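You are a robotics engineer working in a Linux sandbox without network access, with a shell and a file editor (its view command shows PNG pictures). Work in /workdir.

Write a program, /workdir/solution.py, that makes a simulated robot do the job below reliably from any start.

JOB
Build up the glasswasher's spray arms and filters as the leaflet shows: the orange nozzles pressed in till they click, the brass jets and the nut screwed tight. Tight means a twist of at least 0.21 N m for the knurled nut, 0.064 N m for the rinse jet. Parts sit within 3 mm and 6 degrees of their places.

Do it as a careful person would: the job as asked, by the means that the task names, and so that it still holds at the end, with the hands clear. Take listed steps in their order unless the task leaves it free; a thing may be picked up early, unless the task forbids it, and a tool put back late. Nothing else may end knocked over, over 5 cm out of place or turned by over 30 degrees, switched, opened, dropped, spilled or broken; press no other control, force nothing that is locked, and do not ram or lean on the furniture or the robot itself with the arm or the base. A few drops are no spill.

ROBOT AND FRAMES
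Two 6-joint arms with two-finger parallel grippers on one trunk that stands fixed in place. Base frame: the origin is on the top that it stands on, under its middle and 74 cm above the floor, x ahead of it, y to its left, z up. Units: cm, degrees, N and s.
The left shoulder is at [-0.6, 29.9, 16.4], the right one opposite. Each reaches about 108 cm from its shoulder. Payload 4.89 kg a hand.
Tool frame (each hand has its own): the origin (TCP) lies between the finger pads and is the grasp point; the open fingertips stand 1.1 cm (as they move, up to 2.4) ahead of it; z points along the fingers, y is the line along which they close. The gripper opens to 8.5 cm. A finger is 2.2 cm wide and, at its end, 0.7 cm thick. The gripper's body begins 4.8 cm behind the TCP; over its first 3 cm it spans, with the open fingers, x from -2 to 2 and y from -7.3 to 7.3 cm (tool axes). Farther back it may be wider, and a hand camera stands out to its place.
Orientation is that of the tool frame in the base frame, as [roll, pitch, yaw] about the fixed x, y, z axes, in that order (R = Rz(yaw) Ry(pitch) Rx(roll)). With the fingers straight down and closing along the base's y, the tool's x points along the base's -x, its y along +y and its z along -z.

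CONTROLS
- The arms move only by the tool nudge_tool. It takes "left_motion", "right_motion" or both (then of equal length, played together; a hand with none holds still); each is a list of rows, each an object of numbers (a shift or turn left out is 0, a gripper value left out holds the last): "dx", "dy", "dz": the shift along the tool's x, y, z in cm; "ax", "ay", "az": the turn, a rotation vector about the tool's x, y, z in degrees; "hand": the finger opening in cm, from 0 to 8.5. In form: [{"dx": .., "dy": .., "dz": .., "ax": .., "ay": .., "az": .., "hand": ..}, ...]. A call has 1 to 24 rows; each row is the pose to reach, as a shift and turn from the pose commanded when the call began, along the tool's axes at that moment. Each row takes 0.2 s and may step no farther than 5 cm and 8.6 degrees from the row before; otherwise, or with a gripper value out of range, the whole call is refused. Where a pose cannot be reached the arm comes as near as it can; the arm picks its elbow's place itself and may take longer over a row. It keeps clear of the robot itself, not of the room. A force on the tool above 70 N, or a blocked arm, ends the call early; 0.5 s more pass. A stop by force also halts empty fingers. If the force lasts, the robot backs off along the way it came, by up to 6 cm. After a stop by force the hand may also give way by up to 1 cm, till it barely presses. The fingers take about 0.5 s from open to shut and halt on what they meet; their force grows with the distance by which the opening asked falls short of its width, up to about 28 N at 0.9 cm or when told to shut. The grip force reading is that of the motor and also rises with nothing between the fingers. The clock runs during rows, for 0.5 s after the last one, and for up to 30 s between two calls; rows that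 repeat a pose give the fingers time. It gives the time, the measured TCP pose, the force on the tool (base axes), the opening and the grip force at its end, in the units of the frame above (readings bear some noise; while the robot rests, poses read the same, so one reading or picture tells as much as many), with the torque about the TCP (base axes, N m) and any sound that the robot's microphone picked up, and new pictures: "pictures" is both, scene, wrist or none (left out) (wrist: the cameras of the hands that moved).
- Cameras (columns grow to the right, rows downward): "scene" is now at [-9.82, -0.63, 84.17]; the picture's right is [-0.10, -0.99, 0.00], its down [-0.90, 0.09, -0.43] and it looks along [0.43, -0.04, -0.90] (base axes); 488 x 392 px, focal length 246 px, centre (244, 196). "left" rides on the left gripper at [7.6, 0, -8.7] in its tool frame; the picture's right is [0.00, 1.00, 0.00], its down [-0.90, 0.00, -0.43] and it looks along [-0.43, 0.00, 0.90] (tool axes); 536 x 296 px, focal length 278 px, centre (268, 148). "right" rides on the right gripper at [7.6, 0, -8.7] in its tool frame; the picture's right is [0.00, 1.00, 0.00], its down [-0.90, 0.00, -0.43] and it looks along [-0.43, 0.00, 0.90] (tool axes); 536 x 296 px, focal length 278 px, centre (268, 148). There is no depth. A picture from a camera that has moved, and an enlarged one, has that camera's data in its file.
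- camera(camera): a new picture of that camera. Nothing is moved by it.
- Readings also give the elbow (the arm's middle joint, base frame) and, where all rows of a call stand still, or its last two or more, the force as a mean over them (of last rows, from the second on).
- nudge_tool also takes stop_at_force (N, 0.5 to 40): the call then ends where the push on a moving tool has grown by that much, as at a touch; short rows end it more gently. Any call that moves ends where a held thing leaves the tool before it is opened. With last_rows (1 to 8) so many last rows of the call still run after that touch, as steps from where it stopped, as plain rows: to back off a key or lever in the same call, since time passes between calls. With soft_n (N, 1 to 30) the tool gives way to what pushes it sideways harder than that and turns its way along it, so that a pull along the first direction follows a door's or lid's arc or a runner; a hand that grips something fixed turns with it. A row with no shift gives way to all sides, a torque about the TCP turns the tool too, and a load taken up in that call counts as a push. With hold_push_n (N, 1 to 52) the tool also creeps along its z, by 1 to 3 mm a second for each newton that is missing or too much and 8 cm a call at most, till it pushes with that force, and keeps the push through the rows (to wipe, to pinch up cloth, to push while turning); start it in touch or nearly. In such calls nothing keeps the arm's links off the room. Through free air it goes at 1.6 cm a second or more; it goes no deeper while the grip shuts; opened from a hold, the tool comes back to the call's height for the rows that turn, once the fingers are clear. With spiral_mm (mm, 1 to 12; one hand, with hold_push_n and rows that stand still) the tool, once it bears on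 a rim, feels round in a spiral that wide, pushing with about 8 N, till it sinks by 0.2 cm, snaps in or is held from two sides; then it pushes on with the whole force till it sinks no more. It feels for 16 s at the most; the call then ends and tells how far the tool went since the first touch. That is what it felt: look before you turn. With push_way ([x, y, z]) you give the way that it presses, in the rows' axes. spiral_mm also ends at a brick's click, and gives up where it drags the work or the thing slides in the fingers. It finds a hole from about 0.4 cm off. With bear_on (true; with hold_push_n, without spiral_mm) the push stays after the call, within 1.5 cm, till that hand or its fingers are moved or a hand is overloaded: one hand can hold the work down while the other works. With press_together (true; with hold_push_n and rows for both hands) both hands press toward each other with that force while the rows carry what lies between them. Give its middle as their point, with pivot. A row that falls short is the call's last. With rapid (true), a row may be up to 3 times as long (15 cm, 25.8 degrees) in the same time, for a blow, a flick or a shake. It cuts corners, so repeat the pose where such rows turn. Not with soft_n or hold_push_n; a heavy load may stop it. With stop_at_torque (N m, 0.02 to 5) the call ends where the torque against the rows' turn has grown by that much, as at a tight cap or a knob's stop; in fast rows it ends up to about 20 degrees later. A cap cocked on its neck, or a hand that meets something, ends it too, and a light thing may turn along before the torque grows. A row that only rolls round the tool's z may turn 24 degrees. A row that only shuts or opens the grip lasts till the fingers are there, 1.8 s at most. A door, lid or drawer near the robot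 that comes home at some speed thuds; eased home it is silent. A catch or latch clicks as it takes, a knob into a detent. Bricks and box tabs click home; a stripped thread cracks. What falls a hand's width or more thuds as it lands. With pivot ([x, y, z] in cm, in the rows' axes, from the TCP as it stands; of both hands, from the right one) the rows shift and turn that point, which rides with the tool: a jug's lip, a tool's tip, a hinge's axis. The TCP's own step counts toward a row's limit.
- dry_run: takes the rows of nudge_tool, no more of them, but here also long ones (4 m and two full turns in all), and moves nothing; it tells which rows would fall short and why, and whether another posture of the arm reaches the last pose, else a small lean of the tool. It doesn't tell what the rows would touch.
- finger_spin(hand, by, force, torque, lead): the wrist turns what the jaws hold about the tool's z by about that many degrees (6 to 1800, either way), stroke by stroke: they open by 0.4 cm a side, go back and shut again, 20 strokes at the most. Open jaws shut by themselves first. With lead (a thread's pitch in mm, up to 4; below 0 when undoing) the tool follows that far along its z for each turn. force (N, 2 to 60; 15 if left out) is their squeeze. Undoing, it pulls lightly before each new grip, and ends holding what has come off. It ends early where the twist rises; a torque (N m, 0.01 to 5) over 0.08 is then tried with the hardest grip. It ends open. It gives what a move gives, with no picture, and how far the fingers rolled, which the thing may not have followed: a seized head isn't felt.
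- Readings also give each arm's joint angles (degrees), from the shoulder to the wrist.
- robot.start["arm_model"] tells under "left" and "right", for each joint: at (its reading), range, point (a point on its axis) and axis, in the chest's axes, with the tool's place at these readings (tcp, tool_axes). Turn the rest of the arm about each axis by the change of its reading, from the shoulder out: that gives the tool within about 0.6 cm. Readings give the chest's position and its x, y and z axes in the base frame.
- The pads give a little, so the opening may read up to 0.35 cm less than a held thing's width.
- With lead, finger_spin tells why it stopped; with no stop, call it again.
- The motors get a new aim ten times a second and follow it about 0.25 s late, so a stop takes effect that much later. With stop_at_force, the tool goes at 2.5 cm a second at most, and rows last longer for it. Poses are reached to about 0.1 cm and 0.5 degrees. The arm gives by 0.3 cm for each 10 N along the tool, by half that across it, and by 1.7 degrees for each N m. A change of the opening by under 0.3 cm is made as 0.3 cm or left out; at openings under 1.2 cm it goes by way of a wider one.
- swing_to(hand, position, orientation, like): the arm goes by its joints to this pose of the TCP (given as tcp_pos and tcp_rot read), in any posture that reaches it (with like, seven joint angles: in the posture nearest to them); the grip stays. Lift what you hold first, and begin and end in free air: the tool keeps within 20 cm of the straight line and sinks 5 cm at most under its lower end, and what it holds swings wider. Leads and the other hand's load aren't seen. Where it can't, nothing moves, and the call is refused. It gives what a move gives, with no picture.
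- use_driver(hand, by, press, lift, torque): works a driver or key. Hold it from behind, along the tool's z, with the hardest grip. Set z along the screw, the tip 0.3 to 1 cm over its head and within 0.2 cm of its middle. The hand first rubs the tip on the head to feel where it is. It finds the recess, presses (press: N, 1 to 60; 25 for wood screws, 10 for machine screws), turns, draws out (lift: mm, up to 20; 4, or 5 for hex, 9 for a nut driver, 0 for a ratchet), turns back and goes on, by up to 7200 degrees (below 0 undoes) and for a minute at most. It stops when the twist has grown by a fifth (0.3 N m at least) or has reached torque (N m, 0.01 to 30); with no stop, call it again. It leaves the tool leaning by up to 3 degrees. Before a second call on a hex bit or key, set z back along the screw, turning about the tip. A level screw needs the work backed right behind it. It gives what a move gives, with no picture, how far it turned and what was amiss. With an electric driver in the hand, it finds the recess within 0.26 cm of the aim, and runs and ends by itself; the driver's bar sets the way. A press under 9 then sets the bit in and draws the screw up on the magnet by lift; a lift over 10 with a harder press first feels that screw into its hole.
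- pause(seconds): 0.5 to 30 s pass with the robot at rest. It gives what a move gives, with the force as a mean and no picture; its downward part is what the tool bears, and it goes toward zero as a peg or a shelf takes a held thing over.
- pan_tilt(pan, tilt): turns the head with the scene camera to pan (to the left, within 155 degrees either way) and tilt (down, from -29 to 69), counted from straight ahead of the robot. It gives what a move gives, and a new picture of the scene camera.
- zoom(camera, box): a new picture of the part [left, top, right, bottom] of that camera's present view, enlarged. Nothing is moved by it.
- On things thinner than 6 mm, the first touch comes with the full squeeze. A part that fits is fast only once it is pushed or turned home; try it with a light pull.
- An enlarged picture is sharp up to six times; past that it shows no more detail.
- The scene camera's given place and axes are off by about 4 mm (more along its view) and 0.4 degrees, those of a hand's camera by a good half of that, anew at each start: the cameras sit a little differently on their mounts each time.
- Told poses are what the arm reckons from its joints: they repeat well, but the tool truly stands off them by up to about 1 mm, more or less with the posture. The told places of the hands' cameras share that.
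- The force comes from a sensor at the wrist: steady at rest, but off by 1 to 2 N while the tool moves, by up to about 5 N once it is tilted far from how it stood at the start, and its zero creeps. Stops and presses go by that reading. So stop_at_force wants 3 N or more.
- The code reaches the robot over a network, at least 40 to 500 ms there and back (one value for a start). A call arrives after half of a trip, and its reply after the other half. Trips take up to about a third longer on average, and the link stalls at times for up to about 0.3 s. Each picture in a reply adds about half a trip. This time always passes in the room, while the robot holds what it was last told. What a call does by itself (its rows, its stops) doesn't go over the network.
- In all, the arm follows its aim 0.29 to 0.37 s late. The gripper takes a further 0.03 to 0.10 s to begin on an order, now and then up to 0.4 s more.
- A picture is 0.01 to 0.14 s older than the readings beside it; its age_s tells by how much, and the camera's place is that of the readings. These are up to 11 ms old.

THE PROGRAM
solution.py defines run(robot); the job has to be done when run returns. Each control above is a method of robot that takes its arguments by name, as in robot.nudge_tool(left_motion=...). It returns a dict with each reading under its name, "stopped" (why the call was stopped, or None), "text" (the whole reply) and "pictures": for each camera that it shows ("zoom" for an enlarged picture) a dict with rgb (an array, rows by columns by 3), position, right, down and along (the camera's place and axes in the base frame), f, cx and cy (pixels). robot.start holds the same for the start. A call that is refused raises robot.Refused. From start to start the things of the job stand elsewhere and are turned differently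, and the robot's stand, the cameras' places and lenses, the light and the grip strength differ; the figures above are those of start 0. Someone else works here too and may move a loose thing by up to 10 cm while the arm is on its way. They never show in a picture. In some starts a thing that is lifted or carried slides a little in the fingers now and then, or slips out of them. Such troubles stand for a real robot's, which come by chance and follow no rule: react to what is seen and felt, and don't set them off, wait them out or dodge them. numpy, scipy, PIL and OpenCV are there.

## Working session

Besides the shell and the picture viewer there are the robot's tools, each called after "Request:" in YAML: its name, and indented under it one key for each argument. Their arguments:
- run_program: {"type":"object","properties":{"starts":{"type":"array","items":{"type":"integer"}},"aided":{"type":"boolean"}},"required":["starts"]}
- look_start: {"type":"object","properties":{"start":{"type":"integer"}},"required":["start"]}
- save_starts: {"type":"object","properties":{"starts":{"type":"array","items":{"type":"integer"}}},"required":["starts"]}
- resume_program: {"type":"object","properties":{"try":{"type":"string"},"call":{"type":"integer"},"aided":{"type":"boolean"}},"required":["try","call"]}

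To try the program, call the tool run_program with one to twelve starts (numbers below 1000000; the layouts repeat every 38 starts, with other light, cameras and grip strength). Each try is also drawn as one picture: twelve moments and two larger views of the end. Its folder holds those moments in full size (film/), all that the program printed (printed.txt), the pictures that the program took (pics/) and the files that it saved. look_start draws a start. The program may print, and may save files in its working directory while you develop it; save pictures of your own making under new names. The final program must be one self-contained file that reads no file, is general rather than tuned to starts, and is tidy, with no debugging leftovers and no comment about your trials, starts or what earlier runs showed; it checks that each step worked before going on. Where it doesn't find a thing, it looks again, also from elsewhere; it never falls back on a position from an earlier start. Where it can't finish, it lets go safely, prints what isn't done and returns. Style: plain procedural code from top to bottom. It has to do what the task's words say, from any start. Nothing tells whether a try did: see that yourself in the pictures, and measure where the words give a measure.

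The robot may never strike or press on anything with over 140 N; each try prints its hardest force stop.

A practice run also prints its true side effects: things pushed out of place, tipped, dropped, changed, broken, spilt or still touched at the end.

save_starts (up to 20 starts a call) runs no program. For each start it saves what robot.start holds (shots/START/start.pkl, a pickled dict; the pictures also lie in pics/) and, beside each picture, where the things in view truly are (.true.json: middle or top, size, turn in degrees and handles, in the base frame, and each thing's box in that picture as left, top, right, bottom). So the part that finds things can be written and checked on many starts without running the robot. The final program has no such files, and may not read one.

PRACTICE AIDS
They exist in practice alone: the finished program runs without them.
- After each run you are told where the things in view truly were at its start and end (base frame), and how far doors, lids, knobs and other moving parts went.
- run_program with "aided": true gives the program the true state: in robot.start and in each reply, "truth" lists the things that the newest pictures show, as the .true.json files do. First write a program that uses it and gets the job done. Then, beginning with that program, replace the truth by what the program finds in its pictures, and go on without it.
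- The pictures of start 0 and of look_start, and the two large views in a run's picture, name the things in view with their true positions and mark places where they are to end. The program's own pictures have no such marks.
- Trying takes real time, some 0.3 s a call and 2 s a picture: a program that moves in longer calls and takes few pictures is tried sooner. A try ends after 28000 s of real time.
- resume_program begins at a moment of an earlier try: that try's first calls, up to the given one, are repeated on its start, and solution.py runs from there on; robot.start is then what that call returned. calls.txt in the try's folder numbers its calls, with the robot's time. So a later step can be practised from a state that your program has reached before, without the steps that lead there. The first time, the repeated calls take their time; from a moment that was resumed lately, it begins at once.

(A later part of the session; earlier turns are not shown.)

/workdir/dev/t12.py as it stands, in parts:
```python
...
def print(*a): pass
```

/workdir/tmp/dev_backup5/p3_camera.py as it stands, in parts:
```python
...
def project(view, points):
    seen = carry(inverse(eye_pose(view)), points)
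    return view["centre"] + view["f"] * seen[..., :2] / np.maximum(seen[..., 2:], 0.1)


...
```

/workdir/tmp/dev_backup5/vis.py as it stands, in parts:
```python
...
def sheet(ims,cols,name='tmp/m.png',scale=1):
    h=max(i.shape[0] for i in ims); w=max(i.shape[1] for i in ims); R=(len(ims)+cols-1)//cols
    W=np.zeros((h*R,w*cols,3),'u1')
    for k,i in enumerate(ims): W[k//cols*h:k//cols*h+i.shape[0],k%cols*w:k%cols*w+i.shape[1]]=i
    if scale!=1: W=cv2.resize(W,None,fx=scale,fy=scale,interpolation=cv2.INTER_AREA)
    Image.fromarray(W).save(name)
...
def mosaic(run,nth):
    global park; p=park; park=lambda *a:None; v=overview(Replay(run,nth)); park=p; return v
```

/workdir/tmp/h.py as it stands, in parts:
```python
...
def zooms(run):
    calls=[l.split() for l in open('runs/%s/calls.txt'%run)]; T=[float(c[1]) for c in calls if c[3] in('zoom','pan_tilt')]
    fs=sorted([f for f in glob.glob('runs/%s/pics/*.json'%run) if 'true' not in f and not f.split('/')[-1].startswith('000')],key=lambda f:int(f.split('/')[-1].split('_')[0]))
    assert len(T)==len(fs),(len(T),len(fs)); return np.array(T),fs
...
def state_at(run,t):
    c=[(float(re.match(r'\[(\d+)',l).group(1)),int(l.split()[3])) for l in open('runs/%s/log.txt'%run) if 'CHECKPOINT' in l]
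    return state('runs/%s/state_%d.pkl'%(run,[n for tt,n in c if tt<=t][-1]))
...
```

```bash
cd /workdir; sed -n 1,400p dev/p7_job.py
```

```text
# ---------------------------------------------------------------- looking closely

def reseat():
    for name in SEATS:
        if name in SEATED:
            WORLD[name] = dict(kind=PARTS[name], pose=seat_of(name) @ SEATED[name])


def over_its_place(name, pose, within):
    return SEATS[name][0] in ("plate", *SEATED) and length((pose - seat_of(name))[:2, 3]) < within


def calibrate_hand(robot, hand):
    """Find how a hand's camera sits on its mount, from the plate seen all round; gives the plate's pose."""
    point, views = carry(WORLD["plate"]["pose"], (0, 0, 7)), []
    for yaw, tilt in ((-150, 0), (-90, 10), (-30, -25), (0, 15), (30, 0), (90, -10), (150, 0)):
        tool = looking_at(point, yaw + 10 * unrest("plate"), tilt, 26)
        if clearance(hand, tool, hand_balls(8.5), obstacles(hand)) > 1:
            travel(robot, hand, tool)
            views.append(close_up(robot, hand, point, 12))
    if len(views) < 3:
        raise Setback("there is no room to look at the plate")
    plate = dict(kind="plate", pose=fit(views, "plate", WORLD["plate"]["pose"], [0.6, 0.6, 0, 0, 0, 1], 1.5)[0])
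    calibrate(views, [(plate, [0.5, 0.5, 0.03, 0.03, 0.03, 1])])
    if fit(views, "plate", plate["pose"], [0.1, 0.1, 0, 0, 0, 0.1], 0)[1] < 0.4:
        raise Setback("the pictures of the plate don't agree")
    return plate["pose"]


def first_survey(robot):
    """Find the board, the leaflet and the plate, correct all three cameras on the plate, and find the parts."""
    LENS.clear()
    view = overview(robot)
    SURVEYS[:] = [view]
    find_board(view)
    find_leaflet(view)
    find_plate(view)
    left, right = (calibrate_hand(robot, hand) for hand in SIDE)
    if length(left[:3, 3] - right[:3, 3]) > 0.5:
        raise Setback("the two hands don't agree on where the plate is")
    WORLD["plate"]["pose"] = left @ from_twist(to_twist(inverse(left) @ right) / 2)
    calibrate([view], [(WORLD["plate"], [0.01] * 6), (WORLD["board"], [1, 1, 0.03, 0.03, 0.03, 1])])
    find_leaflet(view)
    assign(view, list(PARTS))


def survey_again(robot):
    """Find the plate and the loose parts anew, but for one just measured; hidden ones are taken to have stayed."""
    view = overview(robot)
    SURVEYS[1:] = [view]
    pose, match = best_fit([view], "plate", WORLD["plate"]["pose"], [0.4, 0.4, 0, 0, 0, 1], 1.0, solids_of(SEATED))
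    log("survey plate", rd(to_twist(inverse(WORLD["plate"]["pose"]) @ pose)), rd(match))  #D
    if match < 0.5:
        find_plate(view)
    elif length(pose[:3, 3] - WORLD["plate"]["pose"][:3, 3]) > 0.3:
        WORLD["plate"]["pose"] = pose
    reseat()
    loose = [name for name in PARTS if name not in SEATED and not WORLD.get(name, {}).pop("measured", False)]
    before = [WORLD[name] for name in loose if name in WORLD]
    before = [thing for thing in before if credit(view, thing["kind"], place_of(thing)[None])[0]]
    view["expected"] = KDTree(np.vstack([changes(view, SURVEYS[0]), *map(place_of, before)])[:, :2])
    if loose:
        assign(view, loose)
    for thing in before:
        missing = [name for name in loose if name not in WORLD and PARTS[name] == thing["kind"]]
        if missing and all(length(place_of(thing) - place_of(WORLD[name])) > 1.3 for name in PARTS if name in WORLD):
            WORLD[missing[0]] = thing
    log("survey", {n: rd(place_of(WORLD[n]), 1) + [rd(WORLD[n].get("match", 0))] if n in WORLD else None for n in loose})  #D


def search(robot, name):
    """Take a known part of the same kind, or else look for it in odd poses, and then with the hands' cameras."""
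    for other in PARTS:
        if PARTS[other] == PARTS[name] and other in WORLD and other not in SEATED:
            WORLD[name] = WORLD.pop(other)
            return
    REFUTED.clear()
    for pose in hunches(SURVEYS[-1], name)[:6]:
        WORLD[name] = dict(kind=PARTS[name], pose=pose)
        log("hunch")  #D
        if confirmed(robot, name):
            return
    points = np.array([(x, y, floor_at((x, y, 0))) for x in range(-2, 59, 14) for y in range(-45, 46, 15)], float)
    for point in sorted(points, key=lambda one: length(one - WORLD["plate"]["pose"][:3, 3])):
        try:
            views = list(look_round(robot, point, 11, 27))
        except Setback:
            continue
        for view in views:
            assign(view, [name], (point, 11))
            if name in WORLD and confirmed(robot, name):
                return
    raise Setback("the %s is nowhere to be seen" % PARTS[name])


def confirmed(robot, name):
    """Whether a close look finds a part where it is taken to be; if not, that place is forgotten."""
    try:
        locate(robot, name)
    except Setback:
        del WORLD[name]
    return name in WORLD


def locate(robot, name, hand=None):
    """Measure a loose part from two sides, if possible with this hand."""
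    kind, point = PARTS[name], place_of(WORLD[name])
    views = list(look_round(robot, point, size_of(kind) + 1.2, 18 + size_of(kind) / 2, name, hand))
    if not views:
        raise Setback("there is no room to look at the %s" % kind)
    pose, match = measure(views, name)
    if not over_its_place(name, pose, 0.5):
        match *= elbow_room(kind, pose, [other for other in (*SEATED, *ARMS) if other in WORLD and other != name])
    log("located", name, rd(carry(pose, middle_of(kind))), rd(lean_of(pose)), rd(match))  #D
    if match < 0.7: keep("loc_%04d" % READ["clock"], dict(views=views, name=name, world=WORLD, lens=LENS))  #D
    WORLD[name]["measured"] = match > 0.7
    if match < (0.55 if kind in HUES else 0.65):
        REFUTED.append((kind, point))
        raise Setback("the %s is not where it was" % kind)
    WORLD[name]["pose"] = pose
    for other in set(PARTS) & set(WORLD) - {name, *SEATED}:
        if PARTS[other] == kind and length(place_of(WORLD[other]) - place_of(WORLD[name])) < 1.1:
            del WORLD[other]


def look_again(robot, hand, name):
    """A part's pose as the hand sees it from where it is, unless something stands before it."""
    thing = WORLD[name]
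    kind, pose, point = thing["kind"], thing["pose"], place_of(thing)
    thing["measured"] = False
    view, blockers = close_up(robot, hand, point, size_of(kind) + 0.8), neighbours(name, point)
    if len(seen_edges(view, kind, pose, blockers)[0]) < 0.45 * len(seen_edges(view, kind, pose)[0]):
        log("again hidden")  #D
        return pose
    spread = on_the_level(pose, 0.2, 1.0 if "holes" in SHAPES[kind] else 3.0)
    pose, match = best_fit([view], kind, pose, spread + np.r_[[0.02] * 3, 0.3, 0.3, 0], 0.5, blockers)
    log("again", rd(to_twist(inverse(thing["pose"]) @ pose)), rd(match))  #D
    if match < 0.5:
        raise Setback("the %s has moved" % kind)
    return pose


def check_hold(robot, hand):
    """Measure how the held part sits in the fingers; tells whether it was plainly seen."""
    name, in_hand = HELD[hand]
    kind, pose = PARTS[name], tool_now(hand) @ in_hand
    view = close_up(robot, hand, carry(pose, middle_of(kind)), min(size_of(kind), 6.0) + 0.8)
    for slack in (1, 2.5):
        spread = [0.3 * slack, 0.12, 0.2 * slack, 1, 5 * slack, 0.5 * ("holes" in SHAPES[kind])]
        seen, match = best_fit([view], kind, pose, spread, 0.7 * slack)
        log("hold", rd(to_twist(inverse(pose) @ seen)), rd(match))  #D
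        if match > 0.55:
            HELD[hand] = name, inverse(tool_now(hand)) @ seen
            return True
    return False


def refit(views, name, point, spread, reach):
    """Fit the plate, or a part on it, anew."""
    thing, blockers = WORLD[name], neighbours(name, point, 16)
    for hand, (held, in_hand) in HELD.items():
        blockers += placed(SHAPES[PARTS[held]]["solids"], tool_now(hand) @ in_hand)
    pose, match = best_fit(views, thing["kind"], thing["pose"], spread, reach, blockers)
    log("refit", name, rd(carry(pose @ inverse(thing["pose"]), point) - point, 3), rd(to_twist(inverse(thing["pose"]) @ pose)[3:]), rd(match))  #D
    if match < 0.45:
        raise Setback("the %s is not where it was" % thing["kind"])
    thing["pose"] = pose
    if "holes" in SHAPES[thing["kind"]]:
        SEATED[name] = turn("z", heading((inverse(seat_of(name)) @ pose)[:3, 0]))


def check_seat(robot, hand, name):
    """Measure the thing that takes a part: first as a whole, then close round the part's place."""
    carrier, _, rim, _ = SEATS[name]
    mouth = (0, 0, rim + SHAPES[PARTS[name]]["low"])
    point = carry(seat_of(name), mouth)
    view = close_up(robot, hand, point, 12)
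    refit([view], "plate", point, [0.4, 0.4, 0, 0, 0, 0.5], 1.0)
    reseat()
    loose = carrier != "plate"
    if loose:
        refit([view], carrier, point, [0.15, 0.15, 0.05, 0.5, 0.5, 1.5], 0.6)
    point = carry(seat_of(name), mouth)
    view = close_up(robot, hand, point, 3.2)
    refit([view], carrier, point, [0.15, 0.15, 0.02 * loose, 0.1 * loose, 0.1 * loose, 0.1], 0.35)


def seen_in_place(robot, hand, name):
    """Whether the hand's camera shows a part where it is taken to sit."""
    kind, pose, point = PARTS[name], WORLD[name]["pose"], place_of(WORLD[name])
    view = close_up(robot, hand, point, min(size_of(kind), 6.0) + 1.0)
    spread = [0.15, 0.15, 0.05, 1, 1, 1.0 * ("holes" in SHAPES[kind])]
    seen, match = best_fit([view], kind, pose, spread, 0.4, neighbours(name, point))
    off = to_twist(inverse(pose) @ seen)
    log("in place?", name, rd(off), rd(match))  #D
    return match > 0.5 and length(off[:3]) < 0.4 and length(off[3:]) < 5


# ---------------------------------------------------------------- picking up and setting down

def close_on(robot, hand, tool, kind):
    """Feel the last bit of the way to a grip, and shut the fingers."""
    slide(robot, hand, tool @ shift(z=-2.5), 1.5)
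    if feel_toward(robot, hand, tool, 5, 0.25) or length((tool_now(hand) - tool)[:3, 3]) > 0.35:
        log("  short by", rd(to_twist(inverse(tool) @ tool_now(hand))), READ[hand + "_wrist_force"])  #D
        BUMPED.append(tool)
        raise Setback("the fingers did not get round the %s" % kind)
    set_fingers(robot, hand, 0)
    log("  shut", opening_now(hand))  #D
    if not grips_something(hand):
        raise Setback("the fingers missed the %s" % kind)


def lift_clear(robot, hand):
    """Raise the held part straight up, off the spindle or out of a recess if it is there."""
    name, in_hand = HELD[hand]
    pose, rise = tool_now(hand) @ in_hand, 3.0
    if over_its_place(name, pose, 2.5):
        rise = max(rise, SEATS[name][3] + 2 - (pose - seat_of(name))[2, 3])
    if feel_toward(robot, hand, shift(z=rise) @ AIM[hand], 18, 0.45):
        let_go(robot, hand)
        raise Setback("the %s is held fast" % PARTS[name])


def pick_up(robot, name, move):
    hand = move["hand"]
    log("PLAN", name, hand, "final" if move["final"] else rd(move["goal"][:3, 3]), "lean", rd(lean_of(move["goal"]), 0), "slant", rd(180 - lean_of(move["pose"] @ move["grip"]), 0), rd(180 - lean_of(move["goal"] @ move["grip"]), 0), "spare", move["spare"], "cost", rd(move["cost"]), "width", rd(move["width"]))  #D
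    set_fingers(robot, hand, move["width"] + move["spare"])
    travel(robot, hand, move["pose"] @ move["grip"] @ shift(z=-5))
    WORLD[name]["pose"] = look_again(robot, hand, name) @ inverse(WORLD[name]["pose"]) @ move["pose"]
    close_on(robot, hand, WORLD[name]["pose"] @ move["grip"], PARTS[name])
    HELD[hand] = name, inverse(move["grip"])
    lift_clear(robot, hand)


def let_go(robot, hand):
    name, in_hand = HELD.pop(hand)
    WORLD[name]["pose"] = tool_now(hand) @ in_hand
    set_fingers(robot, hand, opening_now(hand) + 0.7)
    slide(robot, hand, AIM[hand] @ shift(z=-5), 0.5)


def set_down(robot, hand, goal):
    travel(robot, hand, shift(z=3) @ goal @ inverse(HELD[hand][1]))
    planned = goal @ inverse(HELD[hand][1])
    if lean_of(goal) < 1:
        check_hold(robot, hand)
    tool = goal @ inverse(HELD[hand][1])
    if angle(tool[:3, 2], planned[:3, 2]) > 12:
        tool = planned
    slide(robot, hand, shift(z=2.5) @ tool, 0.8)
    if not feel_toward(robot, hand, shift(z=0.5) @ tool, 4, 0.2):
        feel_toward(robot, hand, shift(z=-0.5) @ tool, 3, 0.06)
    log("set down", rd(tool_now(hand)[2, 3] - tool[2, 3]))  #D
    let_go(robot, hand)


def make_room(robot, name):
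    """Move the nearest loose part that can be gripped away from one that can't."""
    point = place_of(WORLD[name])
    gaps = {other: distances(point[None], packed(solids_of([other])))[0]
            for other in PARTS if other in WORLD and other != name and other not in SEATED}
    for other in sorted(gaps, key=lambda one: gaps[one] + 2 * unrest(name)):
        if gaps[other] < 9:
            locate(robot, other)
            move = plan_move(other, False)
            if move:
                pick_up(robot, other, move)
                return set_down(robot, move["hand"], move["goal"])
    raise Setback("there is no room to grip the %s" % PARTS[name])


# ---------------------------------------------------------------- putting a part in its place

def beside(hand, name, tool):
    """A free pose near one over a part's place, from which the camera sees that place past the fingers."""
    balls, pack = carried_balls(hand, opening_now(hand)), obstacles(hand)
    level = turn("z", heading(tool[:3, 1]) - 90)
    offsets = [(2.5, y, 2.5) for y in (4.5, -4.5)] * ("holes" in SHAPES[PARTS[name]])
    offsets = offsets or [(size_of(PARTS[name]) / 2 + 0.5, y, z) for z in (2.5, 4, 6) for y in (0, 2, -2)]
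    options = [shift(*carry(level, offset)) @ tool for offset in offsets]
    return max(options, key=lambda pose: min(1.0, clearance(hand, pose, balls, pack)) + unrest(name) / 4)


def touch_down(robot, hand, name, tool, force):
    """Lower a held part till the push has grown by a force; gives how far it then is over its place."""
    rim = SEATS[name][2]
    for low, step in ((rim + 0.3, 0.2), (rim - 0.6, 0.06), (0.3, 0.25), (-0.8, 0.06)):
        drop = AIM[hand][2, 3] - tool[2, 3] - low
        if drop > 0.15 and feel_toward(robot, hand, shift(z=-drop) @ AIM[hand], force, step):
            break
    log("  at", rd(tool_now(hand)[:3, 3] - tool[:3, 3], 3), READ[hand + "_wrist_force"])  #D
    return tool_now(hand)[2, 3] - tool[2, 3]


def drop_in(robot, hand, name, tool):
    """Lower a loosely fitting part into its place, feeling round where it sticks; tells whether it got there."""
    height, felt_round = np.inf, False
    for _ in range(8):
        before, height = height, touch_down(robot, hand, name, tool, 6)
        if height < 0.25:
            return height > -0.6
        if before - height < 0.1:
            if felt_round:
                break
            felt_round = True
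            send(robot, hand, [AIM[hand]] * 2, hold_push_n=8, spiral_mm=3, push_way=(-AIM[hand][2, :3]).tolist())
    return False


def work_in(robot, hand, name, tool):
    """Work a nozzle into its hole with small turns, and only then press it hard; tells whether it went in."""
    start, in_hand, snaps, rest = AIM[hand], HELD[hand][1], len(HEARD), READ[hand + "_wrist_force"][2]
    inside = 0.6 - 0.035 * abs(SEATS[name][1][0, 3])  # the arm rocks, the more the farther out it is pressed
    trail = []  #D
    for depth in np.arange(0.3, 2.6, 0.15):
        turns = [in_hand @ turn("z", degrees) @ inverse(in_hand) for degrees in (6, 12, 6, 0, -6, -12, -6, 0, 0, 0)]
        send(robot, hand, [shift(z=-depth) @ start @ one for one in turns])
        height, push = tool_now(hand)[2, 3] - tool[2, 3], READ[hand + "_wrist_force"][2] - rest
        trail.append("%.2f:%.0f" % (height, push))  #D
        if len(HEARD) > snaps or push > (24 if height < inside else 7):
            break
    log("  worked", *trail, "snap" * (len(HEARD) > snaps))  #D
    slide(robot, hand, shift(z=0.1) @ tool_now(hand))
    return len(HEARD) > snaps or -0.3 < height < inside


def start_thread(robot, hand, name, tool):
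    """Set a screwed part on its thread, if need be with a turn back and forth; a light pull tells whether it took."""
    in_hand = HELD[hand][1]
    for wiggle in ((), (0, 6, 12, 18, 12, 6, 0, -6, -12, -18, -18)):
        height = touch_down(robot, hand, name, tool, 3)
        if height > PROUD[PARTS[name]] + 0.25:
            break
        if wiggle:
            send(robot, hand, [shift(z=-0.13) @ AIM[hand] @ in_hand @ turn("z", a) @ inverse(in_hand) for a in wiggle])
            log("  wiggled", rd(tool_now(hand)[2, 3] - tool[2, 3]), READ[hand + "_wrist_force"])  #D
        stopped = feel_toward(robot, hand, shift(z=0.6) @ AIM[hand], 4, 0.06)
        log("  thread taken", stopped, len(wiggle), rd(tool_now(hand)[2, 3] - tool[2, 3] - height), READ[hand + "_wrist_force"])  #D
        if stopped and tool_now(hand)[2, 3] - tool[2, 3] < height + 0.25:
            return True
    return False


def insert(robot, hand, goal):
    """Bring the held part into its place; a nozzle is pressed in and a thread is started before it is let go."""
    name, snaps = HELD[hand][0], len(HEARD)
    kind, free, spin = PARTS[name], SEATS[name][3], inverse(seat_of(name)) @ goal
    put_in = start_thread if kind in THREADS else work_in if kind in PROUD else drop_in
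    for attempt in range(6):
        travel(robot, hand, beside(hand, name, shift(z=free) @ seat_of(name) @ spin @ inverse(HELD[hand][1])))
        if not check_hold(robot, hand):
            raise Setback("the %s is askew in the fingers" % kind)
        check_seat(robot, hand, name)
        aside = carry(turn("z", 137 * attempt), (0.04 * min(attempt, 3), 0, 0))
        tool = shift(*aside) @ seat_of(name) @ spin @ inverse(HELD[hand][1])
        if clearance(hand, shift(z=0.3) @ tool, hand_balls(opening_now(hand)), obstacles(hand)) < -0.1:
            raise Setback("the %s has slid too far in the fingers" % kind)
        slide(robot, hand, shift(z=free + 2) @ tool, 1.5)
        slide(robot, hand, shift(z=free + 0.8) @ tool, 1.0)
        send(robot, hand, line(AIM[hand], shift(z=free + 0.3) @ tool, 0.2) + [shift(z=free + 0.3) @ tool])
        if kind in PROUD:
            line_up(robot, hand, AIM[hand], carry(HELD[hand][1], (0, 0, SHAPES[kind]["low"])))
        if put_in(robot, hand, name, tool):
            break
        lift_clear(robot, hand)
    else:
        raise Setback("the %s won't go in" % kind)
    SEATED[name] = shift(z=0 if kind == "wash nozzle" and len(HEARD) > snaps else PROUD.get(kind, 0))
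    let_go(robot, hand)
    reseat()
    if not seen_in_place(robot, hand, name):
        del SEATED[name]
        raise Setback("the %s is not seen in its place" % kind)


def press_till_snap(robot, hand):
    """Press down in small steps till a snap is heard or the push is firm; tells whether it snapped."""
    start, snaps, rest = AIM[hand], len(HEARD), READ[hand + "_wrist_force"][2]
    for depth in np.arange(0.3, 1.9, 0.15):
        send(robot, hand, [shift(z=-depth) @ start] * 2)
        if len(HEARD) > snaps or READ[hand + "_wrist_force"][2] - rest > 24:
            break
    log("  pressed", rd(depth), rd(tool_now(hand)[:3, 3] - start[:3, 3]), READ[hand + "_wrist_force"], len(HEARD) - snaps)  #D
    slide(robot, hand, shift(z=0.1) @ tool_now(hand))
    return len(HEARD) > snaps


# ---------------------------------------------------------------- making parts fast

def come_over(robot, name, tips, width, sweep_=0):
    """Bring the better placed hand over a point for its fingertips, with room to turn; gives the hand and its goal."""
    options = []
    for hand, yaw in itertools.product(SIDE, range(0, 360, 15 if "tubes" in SHAPES[PARTS[name]] else 180)):
        tool, pack = tips @ downward(yaw) @ shift(z=-fingertip(width)), obstacles(hand, without=[name])
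        cost = awkwardness(hand, tool, width, 1.6, (), pack) + unrest(name) + length((tool - AIM[hand])[:3, 3]) / 50
        if cost < np.inf:
            turned = [tool @ turn("z", a) for a in np.linspace(-sweep_, sweep_, 9)]
```

```bash
cd /workdir; sed -n 400,640p dev/p7_job.py; cat dev/p8_run.py; cat tmp/h.py; cat dev/dbg.py
```

```text
            turned = [tool @ turn("z", a) for a in np.linspace(-sweep_, sweep_, 9)]
            cost += sum(clearance(hand, pose, hand_balls(width + 1.6), pack) < 0.03 for pose in turned)
            options.append((cost, hand, tool))
    if not options:
        raise Setback("there is no room over the %s" % PARTS[name])
    _, hand, tool = min(options, key=lambda option: option[0])
    set_fingers(robot, hand, width + 1.6)
    travel(robot, hand, tool @ shift(z=-5))
    return hand, tool


def press_home(robot, name):
    """Press on a nozzle with shut fingertips till it snaps in or is felt to be home."""
    hand, tool = come_over(robot, name, seat_of(name) @ shift(z=SHAPES[PARTS[name]]["high"]), 0)
    tool = shift(*(look_again(robot, hand, name) - WORLD[name]["pose"])[:2, 3]) @ tool
    set_fingers(robot, hand, 0)
    slide(robot, hand, shift(z=1.5) @ tool, 1.5)
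    touched = feel_toward(robot, hand, shift(z=-0.6) @ tool, 4, 0.08)
    home = touched and (press_till_snap(robot, hand) or tool_now(hand)[2, 3] - tool[2, 3] < 0.15)
    log("  press home", touched, home, rd(tool_now(hand)[2, 3] - tool[2, 3]))  #D
    slide(robot, hand, shift(z=5) @ tool, 1.0)
    if not home:
        raise Setback("a nozzle did not click in")
    SEATED[name] = shift()


def withstands(robot, hand, twist):
    """Grip what lies between the fingers and twist it by degrees; tells whether it holds against that twist."""
    start, width, rest = AIM[hand], opening_now(hand), READ[hand + "_wrist_torque"][2]
    set_fingers(robot, hand, 0)
    for degrees in np.arange(1.0, 24, 1.0):
        send(robot, hand, [start @ turn("z", degrees)] * 3)
        reached = READ[hand + "_wrist_torque"][2] - rest
        if reached >= twist:
            break
    log("  twist", degrees, rd(reached), "rest", rest)  #D
    set_fingers(robot, hand, width)
    return reached >= twist


def screw_home(robot, name):
    """Screw a started part in till the twist rises, and check its depth and that it is tight."""
    kind, half_width, lowest = PARTS[name], GRIPS[PARTS[name]][0], GRIPS[PARTS[name]][3]
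    hand, tool = come_over(robot, name, seat_of(name) @ shift(z=lowest), 2 * half_width, 100)
    tool = shift(*(look_again(robot, hand, name) - WORLD[name]["pose"])[:2, 3]) @ tool
    height = SEATED[name][2, 3]
    slide(robot, hand, shift(z=height + 2) @ tool, 1.5)
    if feel_toward(robot, hand, shift(z=height) @ tool, 5, 0.25):
        raise Setback("the fingers met something on the way to the %s" % kind)
    down = height == 0
    for _ in range(7):
        if down and withstands(robot, hand, THREADS[kind][1]):
            SEATED[name] = shift()
            return slide(robot, hand, AIM[hand] @ shift(z=-5), 1.0)
        turns = np.clip(height / PITCH + 1, 1, 5)
        reply = note(robot.finger_spin(hand=hand, by=float(360 * turns), lead=10 * PITCH, torque=THREADS[kind][0]))
        resync(hand)
        height = AIM[hand][2, 3] - tool[2, 3]
        log("  spun", rd(AIM[hand][:3, 3] - tool[:3, 3]), rd(joints_now(hand)[5]), READ[hand + "_wrist_force"])  #D
        SEATED[name], down = shift(z=max(0, height)), reply["stopped"] and height < 0.6 * PROUD[kind]
        if height < 0:
            slide(robot, hand, shift(z=-height) @ AIM[hand])
    raise Setback("the %s did not come tight" % kind)


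def straighten(robot, name):
    """Pinch an arm near its end, so that it turns within its play to where the leaflet shows it."""
    end = max((8.15, -8.15), key=lambda x: -carry(seat_of(name), (x, 0, 0))[0])
    width = 2 * GRIPS[PARTS[name]][0]
    hand, tool = come_over(robot, name, seat_of(name) @ shift(end, 0, 0.3), width)
    close_on(robot, hand, tool, PARTS[name])
    set_fingers(robot, hand, width + 1.6)
    slide(robot, hand, AIM[hand] @ shift(z=-5), 1.0)


# ---------------------------------------------------------------- the job

def height_in_place(name):
    """How far over its place a part sits, if it is in it; else None."""
    off = inverse(seat_of(name)) @ WORLD[name]["pose"]
    turned = "holes" in SHAPES[PARTS[name]] and abs(off[1, 0]) > 0.1
    if length(off[:2, 3]) < 0.4 and lean_of(off) < 5 and off[2, 3] < PROUD.get(PARTS[name], 0) + 0.25 and not turned:
        return max(0.01, off[2, 3]) if PARTS[name] in PROUD else 0.0
    return None


def bring(robot, name):
    """Make one move that brings a part nearer to its place."""
    if name not in WORLD:
        search(robot, name)
    move = plan_move(name, True)
    locate(robot, name, move and move["hand"])
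    if height_in_place(name) is not None:
        SEATED[name] = shift(z=height_in_place(name))
        return reseat()
    move = plan_move(name, True)
    if not move:
        return make_room(robot, name)
    pick_up(robot, name, move)
    (insert if move["final"] else set_down)(robot, move["hand"], move["goal"])


def fit_part(robot, name):
    for _ in range(6):
        if name not in SEATED:
            bring(robot, name)
    if name not in SEATED:
        raise Setback("the %s could not be brought to its place" % PARTS[name])
    if PARTS[name] in THREADS:
        screw_home(robot, name)
    elif SEATED[name][2, 3]:
        press_home(robot, name)
    reseat()
    DONE.add(name)
    checkpoint(name)  #D


def free_hands(robot):
    """After a setback, set down what is still held and draw both hands back."""
    for hand in SIDE:
        if hand in HELD and not grips_something(hand):
            name, in_hand = HELD.pop(hand)
            WORLD[name]["pose"] = AIM[hand] @ in_hand
            if not over_its_place(name, WORLD[name]["pose"], 2):
                del WORLD[name]
        if hand in HELD:
            name, in_hand = HELD[hand]
            lift_clear(robot, hand)
            pose = WORLD[name]["pose"]
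            foot = np.r_[pose[:2, 3], carry(pose, part_balls(PARTS[name])[:, :3])[:, 2].min()]
            rest = shift(*-foot) @ pose if "tubes" in SHAPES[PARTS[name]] else np.eye(4)
            way = dict(grip=inverse(in_hand), width=opening_now(hand), rest=rest)
            goal = best_release(hand, name, way, free_spots(name), {one: obstacles(one) for one in SIDE})[1]
            set_down(robot, hand, pose if goal is None else goal)
        elif AIM[hand][2, 3] < 25:
            if grips_something(hand):
                set_fingers(robot, hand, opening_now(hand) + 0.7)
            back = AIM[hand] @ shift(z=-4)
            feel_toward(robot, hand, back if joints_for(hand, back) is not None else shift(z=4) @ AIM[hand], 15, 0.45)


def recover(robot, name):
    """Free the hands and find everything anew; a part last had near its place is first looked for there."""
    free_hands(robot)
    near = name in WORLD and name in PARTS and name not in SEATED and over_its_place(name, WORLD[name]["pose"], 2)
    survey_again(robot)
    if near:
        elsewhere = WORLD.get(name)
        for height in (PROUD.get(PARTS[name], 0), SEATS[name][2]):
            WORLD[name] = dict(kind=PARTS[name], pose=seat_of(name) @ shift(z=height))
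            if confirmed(robot, name):
                return
        if elsewhere:
            WORLD[name] = elsewhere


def persist(robot, name, step, *arguments):
    """Do a step, putting things in order and trying afresh after each setback; tells whether it was done."""
    upset = False
    for _ in range(12):
        if READ["clock"] > 5500 and name != "plate": return False  #D
        try:
            if upset:
                recover(robot, name) if "plate" in WORLD and name != "plate" else free_hands(robot)
                upset = False
            step(robot, *arguments)
            return True
        except (Setback, robot.Refused, LookupError, ValueError) as setback:
            print("%s: %s" % (name, setback))
            log("SETBACK", name, setback, "" if isinstance(setback, Setback) else __import__("traceback").format_exc())  #D
            TRIES[name], upset = TRIES.get(name, 0) + 1, True
    return False


def arms_askew(robot):
    """Measure the plate and both arms anew; gives the arms that stand turned from their places."""
    point = carry(WORLD["plate"]["pose"], (0, 0, 8))
    views = list(look_round(robot, point, 14, 28))
    refit(views, "plate", point, [0.4, 0.4, 0, 0, 0, 0.5], 1.0)
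    reseat()
    for arm in ARMS:
        refit(views, arm, point, [0.15, 0.15, 0.05, 0.5, 0.5, 1.5], 0.6)
    reseat()
    log("arms", [rd(heading(SEATED[arm][:3, 0])) for arm in ARMS])  #D
    return [arm for arm in ARMS if abs(heading(SEATED[arm][:3, 0])) > 1.0]


def review(robot):
    """Look over the finished work: set the arms straight, and note which parts are not seen in their places."""
    for _ in range(3):
        askew = arms_askew(robot)
        if not askew:
            break
        for arm in askew:
            straighten(robot, arm)
    screw_home(robot, "knurled nut")
    unseen = [name for name in PARTS if name not in COVERED]
    for view in look_round(robot, carry(WORLD["plate"]["pose"], (0, 0, 8)), 14, 28):
        unseen = [name for name in unseen if not seen_in_place(robot, view["camera"], name)]
    for name in unseen:
        views = look_round(robot, place_of(WORLD[name]), 3, 22, name)
        if not any(seen_in_place(robot, view["camera"], name) for view in views):
            del SEATED[name]
            DONE.remove(name)


def begin(robot):
    note(robot.start)
    for hand in SIDE:
        FIRST[hand] = as_view(robot.start["pictures"][hand], hand)
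        AIM[hand], ASKED[hand] = tool_now(hand), opening_now(hand)
        slide(robot, hand, shift(z=max(0, 45 - AIM[hand][2, 3])) @ AIM[hand])


def finish(robot):
    free_hands(robot)
    for hand in SIDE:
        park(robot, hand)


COVERED = ("bearing ring", "spacer sleeve", "thrust washer")
ORDER = (["overflow pipe", "filter cup", "fine sieve", "bearing ring", "wash arm"]
         + ["wash nozzle %d" % i for i in range(1, 7)] + ["spacer sleeve", "rinse arm", "thrust washer", "knurled nut"]
         + ["rinse jet %d" % i for i in range(1, 5)])


def run(robot):
    robot = Counted(robot)  #D
    begin(robot)
    going, checked = persist(robot, "plate", first_survey), False
    checkpoint("survey")  #D
    for _ in range(3):
        for name in ORDER:
            going = going and (name in DONE or persist(robot, name, fit_part, name))
        checked = going = going and persist(robot, "review", review)
        if not going or len(DONE) == len(ORDER):
            break
    persist(robot, "plate", finish)
    missing = [name for name in ORDER if name not in DONE] + ["the last check"] * (not checked)
    print("Not done: " + ", ".join(missing) if missing else "All parts are in their places.")
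    log("END", missing, TRIES)  #D
exec(open('/workdir/dev/vis.py').read()); exec(open('dev/p6_plan.py').read()); exec(open('dev/p7_job.py').read())
def zooms(run):
    calls=[l.split() for l in open('runs/%s/calls.txt'%run)]; T=[float(c[1]) for c in calls if c[3] in('zoom','pan_tilt')]
    fs=sorted([f for f in glob.glob('runs/%s/pics/*.json'%run) if 'true' not in f and not f.split('/')[-1].startswith('000')],key=lambda f:int(f.split('/')[-1].split('_')[0]))
    assert len(T)==len(fs),(len(T),len(fs)); return np.array(T),fs
def tool_at(run,t):
    T,fs=zooms(run); i=np.flatnonzero(T<=t+.6)[-1]; j=json.load(open(fs[i])); j['rgb']=np.zeros((2,2,3)); return as_view(j,'x')['told']@inverse(CAMERA),fs[i]
def state_at(run,t):
    c=[(float(re.match(r'\[(\d+)',l).group(1)),int(l.split()[3])) for l in open('runs/%s/log.txt'%run) if 'CHECKPOINT' in l]
    return state('runs/%s/state_%d.pkl'%(run,[n for tt,n in c if tt<=t][-1]))
def report(hand,tool,op):
    q=joints_for(hand,tool); arm,upper=arm_balls(hand,q); hb=hand_balls(op); g=moved_balls(tool,hb); F=arm_frames(hand,q)
    S={n:solids_of([n]) for n in WORLD}; S.update({'room%d'%i:[s] for i,s in enumerate(ROOM)}); S['oarm']=arm_balls(OTHER[hand],PARKED)[1]; S['tray']=placed([TRAY],WORLD['board']['pose'])
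    out=[]
    for n,s in S.items():
        for tag,B in (('arm',arm),('hand',g)):
            d=distances(B[:,:3],packed(s))-B[:,3]; i=d.argmin(); out.append((round(float(d[i]),1),n,tag,int(i) if tag=='arm' else rd(hb[i],1)))
    print('  q',rd(q,0),'tcp',rd(tool[:3,3],1),'z',rd(tool[:3,2]),'x',rd(tool[:3,0]),'elbow',rd(F[1][:3,3],1),'wrist',rd(F[2][:3,3],1)); print('    ',[o for o in sorted(out,key=lambda o:o[0]) if o[2]=='arm'][:3],[o for o in sorted(out,key=lambda o:o[0]) if o[2]=='hand' and o[3][3]>1][:3])
if __name__=='__main__':
  for run,t in (('030_start0',1210),('030_start0',1257),('030_start3',556),('030_start3',1114),('030_start16',1615)):
    state_at(run,t); tool,f=tool_at(run,t); print(run,t,f); report('right',tool@shift(z=4.5),2.8)
  for run,t,d in (('030_start11',2498,2.4),('030_start18',1017,2.5)):
    state_at(run,t); tool,f=tool_at(run,t); print(run,t,f); report('right',shift(z=-d)@tool,1.7)
import builtins, pickle, time, json
def log(*a):
    builtins.print('[%.0f]'%READ.get('clock',0),*a,file=open('log.txt','a'))
def rd(x,n=2): return np.round(np.asarray(x,float),n).tolist()
def trace(hand,poses,opening,options,reply):
    ex=[l for l in extra(reply) if 'the commanded pose now lies' not in l]
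    if ex or (reply['stopped'] and 'as much as was asked' not in reply['stopped']): log('   send',hand,len(poses),opening,options,'|',(reply['stopped'] or '')[:90],ex)
def keep(name,obj):
    def small(o):
        if isinstance(o,dict): return {k:(np.clip(v,0,255).astype('u1') if k=='rgb' and o.get('camera')!='scene' else v.astype('f2') if k=='rgb' else small(v)) for k,v in o.items() if k not in('cache',)}
        if isinstance(o,list): return [small(v) for v in o]
        return o
    pickle.dump(small(obj),open(name+'.pkl','wb'))
STATE=None; CALLS=[0]; TRUTH={}
class Counted:
    def __init__(s,r): s.r=r; s.start=r.start; s.Refused=r.Refused
    def __getattr__(s,n):
        def call(**k):
            CALLS[0]+=1; out=getattr(s.r,n)(**k)
            if 'truth' in out: TRUTH['now']=out['truth']
            if n in('finger_spin',): log('   ',n,k,extra(out))
            return out
        return call
def extra(reply): return [l for l in reply['text'].split('\n') if not l.startswith(('left_','right_','chest','head','clock','left joints','right joints'))]
def checkpoint(tag):
    log('== CHECKPOINT',CALLS[0],tag)
    wide={h:dict(v,rgb=np.zeros(v['rgb'].shape[:2]+(0,),'f4'),cache={}) for h,v in FIRST.items() if h!='scene'}
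    if tag=='survey': pass
    pickle.dump(dict(WORLD=WORLD,LENS=LENS,AIM=AIM,HELD=HELD,TRIES=TRIES,SEATED=SEATED,DONE=DONE,ASKED=ASKED,wide=wide,calls=CALLS[0],READ={k:v for k,v in READ.items() if k.startswith(('left','right'))}),open('state_%d.pkl'%CALLS[0],'wb'))
def restore(robot):
    if STATE is None: return False
    import base64; S=pickle.loads(base64.b64decode(STATE))
    if isinstance(S['SEATED'],set): S['DONE']=set(S['SEATED']); S['SEATED']={n:shift() for n in S['SEATED']}; S['ASKED']={h:0. if h in S['HELD'] else 8.5 for h in SIDE}
    for k in('WORLD','LENS','AIM','HELD','TRIES','READ','SEATED','DONE','ASKED'): globals()[k].update(S[k])
    note(robot.start); FIRST.update(S['wide']); CALLS[0]=S['calls']; return True
def truth_of(kind,near):
    T=[t for t in TRUTH.get('now',[]) if t['name']==kind]
    if not T: return None
    t=min(T,key=lambda t:length(t['centre']-near)); return t['centre'],t['tilt'],t['yaw']
def keepfit(views,kind,pose,spread,reach,blockers,best):
    if best[1]<.7 and 'clock' in READ: keep('fit_%04d'%READ['clock'],dict(views=views,kind=kind,pose=pose,spread=spread,reach=reach,blockers=blockers,best=best[0],lens=LENS))
```

```bash
cd /workdir; awk '/^\[(54[0-9]|55[0-9]|5[6-9][0-9]|6[0-9][0-9]|7[0-2][0-9])\]/' runs/043_start38/log.txt | cut -c1-260 | head -40; echo; awk '/^\[(25[0-9][0-9]|2[6-8][0-9][0-9])\]/' runs/043_start45/log.txt | cut -c1-260 | head -50; echo; awk '/^\[(19[0-9][0-9]|20[0-9][0-9]|21[0-1][0-9])\]/' runs/043_start53/log.txt | cut -c1-260 | head -40; ls runs/043_start38 | head -40; cat dev/vis.py
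```

```text
[546]   shut 3.0
[552] DROP wash arm [30.2, 18.3, 8.0] 201
[557] SETBACK wash arm the wash arm slipped from the fingers 
[566] survey plate [-0.01, -0.0, -0.0, -0.0, -0.0, -0.13] 0.84
[566] survey {'wash arm': None, 'spacer sleeve': [37.0, -37.5, 1.1, 0.89], 'rinse arm': [40.1, 31.4, 2.2, 0.9], 'thrust washer': [53.2, -29.5, 0.5, 0.98], 'knurled nut': [16.9, -18.7, 2.1, 0.94], 'wash nozzle 1': [9.8, -5.1, 0.8, 0.95], 'wash nozzle 2': [19.5,

[2504] DROP knurled nut [17.4, -20.6, 12.8] 956
[2506]    send left 3 3.91 {} |  ['heard: thud']
[2509] SETBACK knurled nut the knurled nut slipped from the fingers 
[2517] survey plate [-0.04, 0.04, -0.0, -0.0, 0.0, 0.04] 0.92
[2517] survey {'knurled nut': [22.3, -20.0, 2.1, 0.95], 'rinse jet 1': [10.9, -4.4, 1.0, 0.97], 'rinse jet 2': [15.3, -11.2, 1.0, 0.96], 'rinse jet 3': [10.2, -24.1, 1.0, 0.96], 'rinse jet 4': [12.4, 0.8, 0.9, 0.88]}
[2543] located knurled nut [22.28, -20.02, 2.14] 180.0 0.79
[2543] PLAN knurled nut left [32.36, -27.0, 3.4] lean 115.0 slant 30.0 35.0 spare 1.2 cost 4.13 width 3.12
[2553] again [0.02, 0.03, 0.0, -0.02, 0.0, -0.0] 0.84
[2561]   shut 3.19
[2581] set down 0.05
[2600] located knurled nut [29.81, -27.14, 2.14] 180.0 0.78
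[2600] PLAN knurled nut left [32.36, -27.0, 3.4] lean 115.0 slant 30.0 35.0 spare 1.2 cost 3.32 width 3.12
[2614] again [-0.0, -0.01, 0.0, 0.0, -0.0, -0.0] 0.81
[2621]   shut 3.19
[2645] set down 0.0
[2663] located knurled nut [29.64, -27.21, 2.14] 180.0 0.76
[2663] PLAN knurled nut left [33.83, -28.72, 3.4] lean 115.0 slant 40.0 25.0 spare 1.2 cost 3.5 width 3.12
[2681] again [-0.09, -0.06, -0.01, -0.01, -0.01, -0.0] 0.85
[2688]   shut 3.11
[2713] set down -0.11
[2728] located knurled nut [31.23, -28.19, 2.14] 180.0 0.78
[2728] PLAN knurled nut left [32.33, -30.22, 3.4] lean 115.0 slant 40.0 25.0 spare 1.2 cost 3.5 width 3.12
[2745] again [-0.12, 0.03, -0.01, -0.0, -0.02, 0.0] 0.87
[2752]   shut 3.19
[2774] set down -0.07
[2788] located knurled nut [29.62, -29.58, 2.14] 180.0 0.77
[2788] PLAN knurled nut left [32.33, -27.22, 3.4] lean 115.0 slant 30.0 35.0 spare 1.2 cost 3.19 width 3.12
[2798] again [0.09, 0.03, -0.01, -0.02, -0.01, -0.0] 0.93
[2805]   shut 3.08
[2824] set down -0.06
[2838] located knurled nut [29.93, -26.63, 2.14] 180.0 0.75
[2838] PLAN knurled nut left [32.36, -27.0, 3.4] lean 115.0 slant 30.0 35.0 spare 1.2 cost 3.16 width 3.12
[2852] again [-0.1, 0.0, -0.01, 0.03, 0.01, -0.01] 0.95
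[2859]   shut 3.08
[2876] set down -0.04
[2881] SETBACK knurled nut the knurled nut could not be brought to its place 
[2892] survey plate [-0.03, 0.04, -0.0, -0.0, 0.0, 0.03] 0.92
[2892] survey {'knurled nut': [30.0, -27.1, 2.1, 0.96], 'rinse jet 1': [10.9, -4.4, 1.0, 0.97], 'rinse jet 2': [15.3, -11.2, 1.0, 0.96], 'rinse jet 3': [10.2, -24.1, 1.0, 0.95], 'rinse jet 4': [12.4, 0.8, 0.9, 0.88]}

[1905]   shut 1.55
[1910] hold [-0.0, 0.09, 0.0, 0.01, 0.4, 0.0] 0.88
[1910] refit plate [0.001, -0.012, -0.0] [0.0, 0.0, 0.01] 1.0
[1910] refit wash arm [-0.023, -0.012, 0.001] [-0.0, 0.01, -0.1] 0.98
[1910] refit wash arm [-0.005, -0.012, 0.0] [-0.0, 0.0, -0.0] 0.9
[1918]   line up [0.003, -0.004]
[1947]    send left 10 None {} |  ['heard: snap']
[1947]   worked 0.87:-0 0.82:0 0.63:0 0.52:1 0.38:2 0.29:3 0.15:3 0.05:6 -0.05:7 -0.31:3 snap
[1952] in place? wash nozzle 5 [0.01, -0.25, 0.02, 0.46, 0.97, 0.0] 0.95
[1952] == CHECKPOINT 806 wash nozzle 5
[1952] hunch
[1966] located wash nozzle 6 [33.35, -20.68, 2.31] 22.4 0.11
[1966] hunch
[1980] located wash nozzle 6 [34.09, -20.94, 0.22] 90.0 0.0
[2049] located wash nozzle 6 [35.06, -6.89, 5.4] 90.0 0.85
[2063] located wash nozzle 6 [35.08, -6.88, 5.4] 90.0 0.86
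[2063] SETBACK wash nozzle 6 there is no room to grip the wash nozzle 
[2081] survey plate [-0.04, 0.02, -0.0, -0.0, 0.0, 0.1] 0.86
[2081] survey {'spacer sleeve': [46.7, -25.5, 1.1, 0.9], 'rinse arm': [31.7, 30.5, 2.2, 0.97], 'thrust washer': [21.8, -35.8, 1.3, 0.94], 'knurled nut': [22.2, -25.3, 2.1, 0.97], 'rinse jet 1': [14.6, -14.0, 1.0, 0.98], 'rinse jet 2': [12.0, -24.8, 1.0, 0.98],
[2112] located wash nozzle 6 [35.07, -6.88, 5.4] 90.0 0.86
[2112] SETBACK wash nozzle 6 there is no room to grip the wash nozzle 
calls.txt
film
film.png
log.txt
pics
printed.txt
solution.py
state_107.pkl
state_162.pkl
state_188.pkl
state_52.pkl
state_77.pkl
import sys,glob,os
os.chdir('/workdir')
for f in ('p1_model','dbg','p2_motion','p3_camera','p4_vision','p5_find'):
    if os.path.exists('dev/%s.py'%f): exec(compile(open('dev/%s.py'%f).read(),f,'exec'))
from PIL import Image
def log(*a): pass
def big(o):
    if isinstance(o,dict): return {k:(v.astype('f4') if k=='rgb' else big(v)) for k,v in o.items()}
    if isinstance(o,list): return [big(v) for v in o]
    return o
def loadp(f): return big(pickle.load(open(f,'rb')))
def data(s): return loadp('runs/015_start%d/data.pkl'%s)
STARTS=[0,3,5,6,7,8,11,13,16,17]
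def tr(D,name): return [t for t in D['truth'] if t['name']==name]
def overlay(view,items,k=1,crop=None,gamma=1):
    im=(np.clip(view['rgb']/255,0,1)**gamma*255).astype('u1'); im=cv2.resize(im,None,fx=k,fy=k,interpolation=cv2.INTER_CUBIC)
    for kind,pose in items:
        _,px,n,fl=seen_edges(view,kind,pose,view.get('blockers',[]))
        for p,f in zip(px,fl): cv2.circle(im,tuple(np.rint(((p+.5)*k-.5)*16).astype(int).tolist()),14,(0,255,0) if f else (255,0,255),-1,cv2.LINE_AA,4)
    return im
def sheet(ims,cols,name='tmp/m.png',scale=1):
    h=max(i.shape[0] for i in ims); w=max(i.shape[1] for i in ims); R=(len(ims)+cols-1)//cols
    W=np.zeros((h*R,w*cols,3),'u1')
    for k,i in enumerate(ims): W[k//cols*h:k//cols*h+i.shape[0],k%cols*w:k%cols*w+i.shape[1]]=i
    if scale!=1: W=cv2.resize(W,None,fx=scale,fy=scale,interpolation=cv2.INTER_AREA)
    Image.fromarray(W).save(name)
def whole_of(s,sc):
    f=sorted(glob.glob('runs/015_start%d/pics/*scene.png'%s))[-1]
    return dict(rgb=np.array(Image.open(f).convert('RGB'),'f4'),told=sc['told'],camera='scene',f=sc['f']/6,centre=np.array([243.5,195.5]))
def pic(run,n,cam):
    f=glob.glob('runs/%s*/pics/%03d_*.png'%(run,n))[0]; j=json.load(open(f[:-4]+'.json')); j['rgb']=np.array(Image.open(f).convert('RGB'))
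    return as_view(j,cam)
def state(f):
    S=pickle.load(open(f,'rb'))
    for k in('WORLD','LENS','AIM','HELD','TRIES','READ','SEATED','DONE'): globals()[k].clear(); globals()[k].update(S.get(k,()))
    return S
class Replay:
    """serves saved scene pictures of a run, starting at the nth whole scene picture"""
    def __init__(s,run,nth):
        fs=sorted(glob.glob('runs/%s/pics/*.png'%run),key=lambda f:int(f.split('/')[-1].split('_')[0])); i=[k for k,f in enumerate(fs) if f.endswith('_scene.png') and not f.split('/')[-1].startswith('000')][nth]; s.fs=fs[i:]
    def nxt(s):
        f=s.fs.pop(0); j=json.load(open(f[:-4]+'.json')); j['rgb']=np.array(Image.open(f).convert('RGB')); return j
    def pan_tilt(s,**k): return dict(pictures=dict(scene=s.nxt()))
    def zoom(s,**k): return dict(pictures=dict(zoom=s.nxt()))
def mosaic(run,nth):
    global park; p=park; park=lambda *a:None; v=overview(Replay(run,nth)); park=p; return v
```

```bash
cd /workdir; cat > tmp/a1.py <<'E'
__name__='x'
exec(open('tmp/h.py').read())
state_at('043_start38',560)
n=len([f for f in glob.glob('runs/043_start38/pics/*_scene.png') if not f.split('/')[-1].startswith('000')]); print(n)
v=mosaic('043_start38',n-1)
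p=project(v,np.array([30.3,21.5,2.7])).astype(int)
im=np.clip(v['rgb'],0,255).astype('u1')[max(0,p[1]-300):p[1]+300,max(0,p[0]-330):p[0]+330]
S=state_at('043_start53',1960)
T,fs=zooms('043_start53'); i=np.flatnonzero(T<=2063.5)[-2:]
ims=[im]+[np.array(Image.open(fs[k][:-5]+'.png').convert('RGB')) for k in i]
sheet([ims[0],np.vstack(ims[1:])],2)
E
python tmp/a1.py
```

```text
3
```

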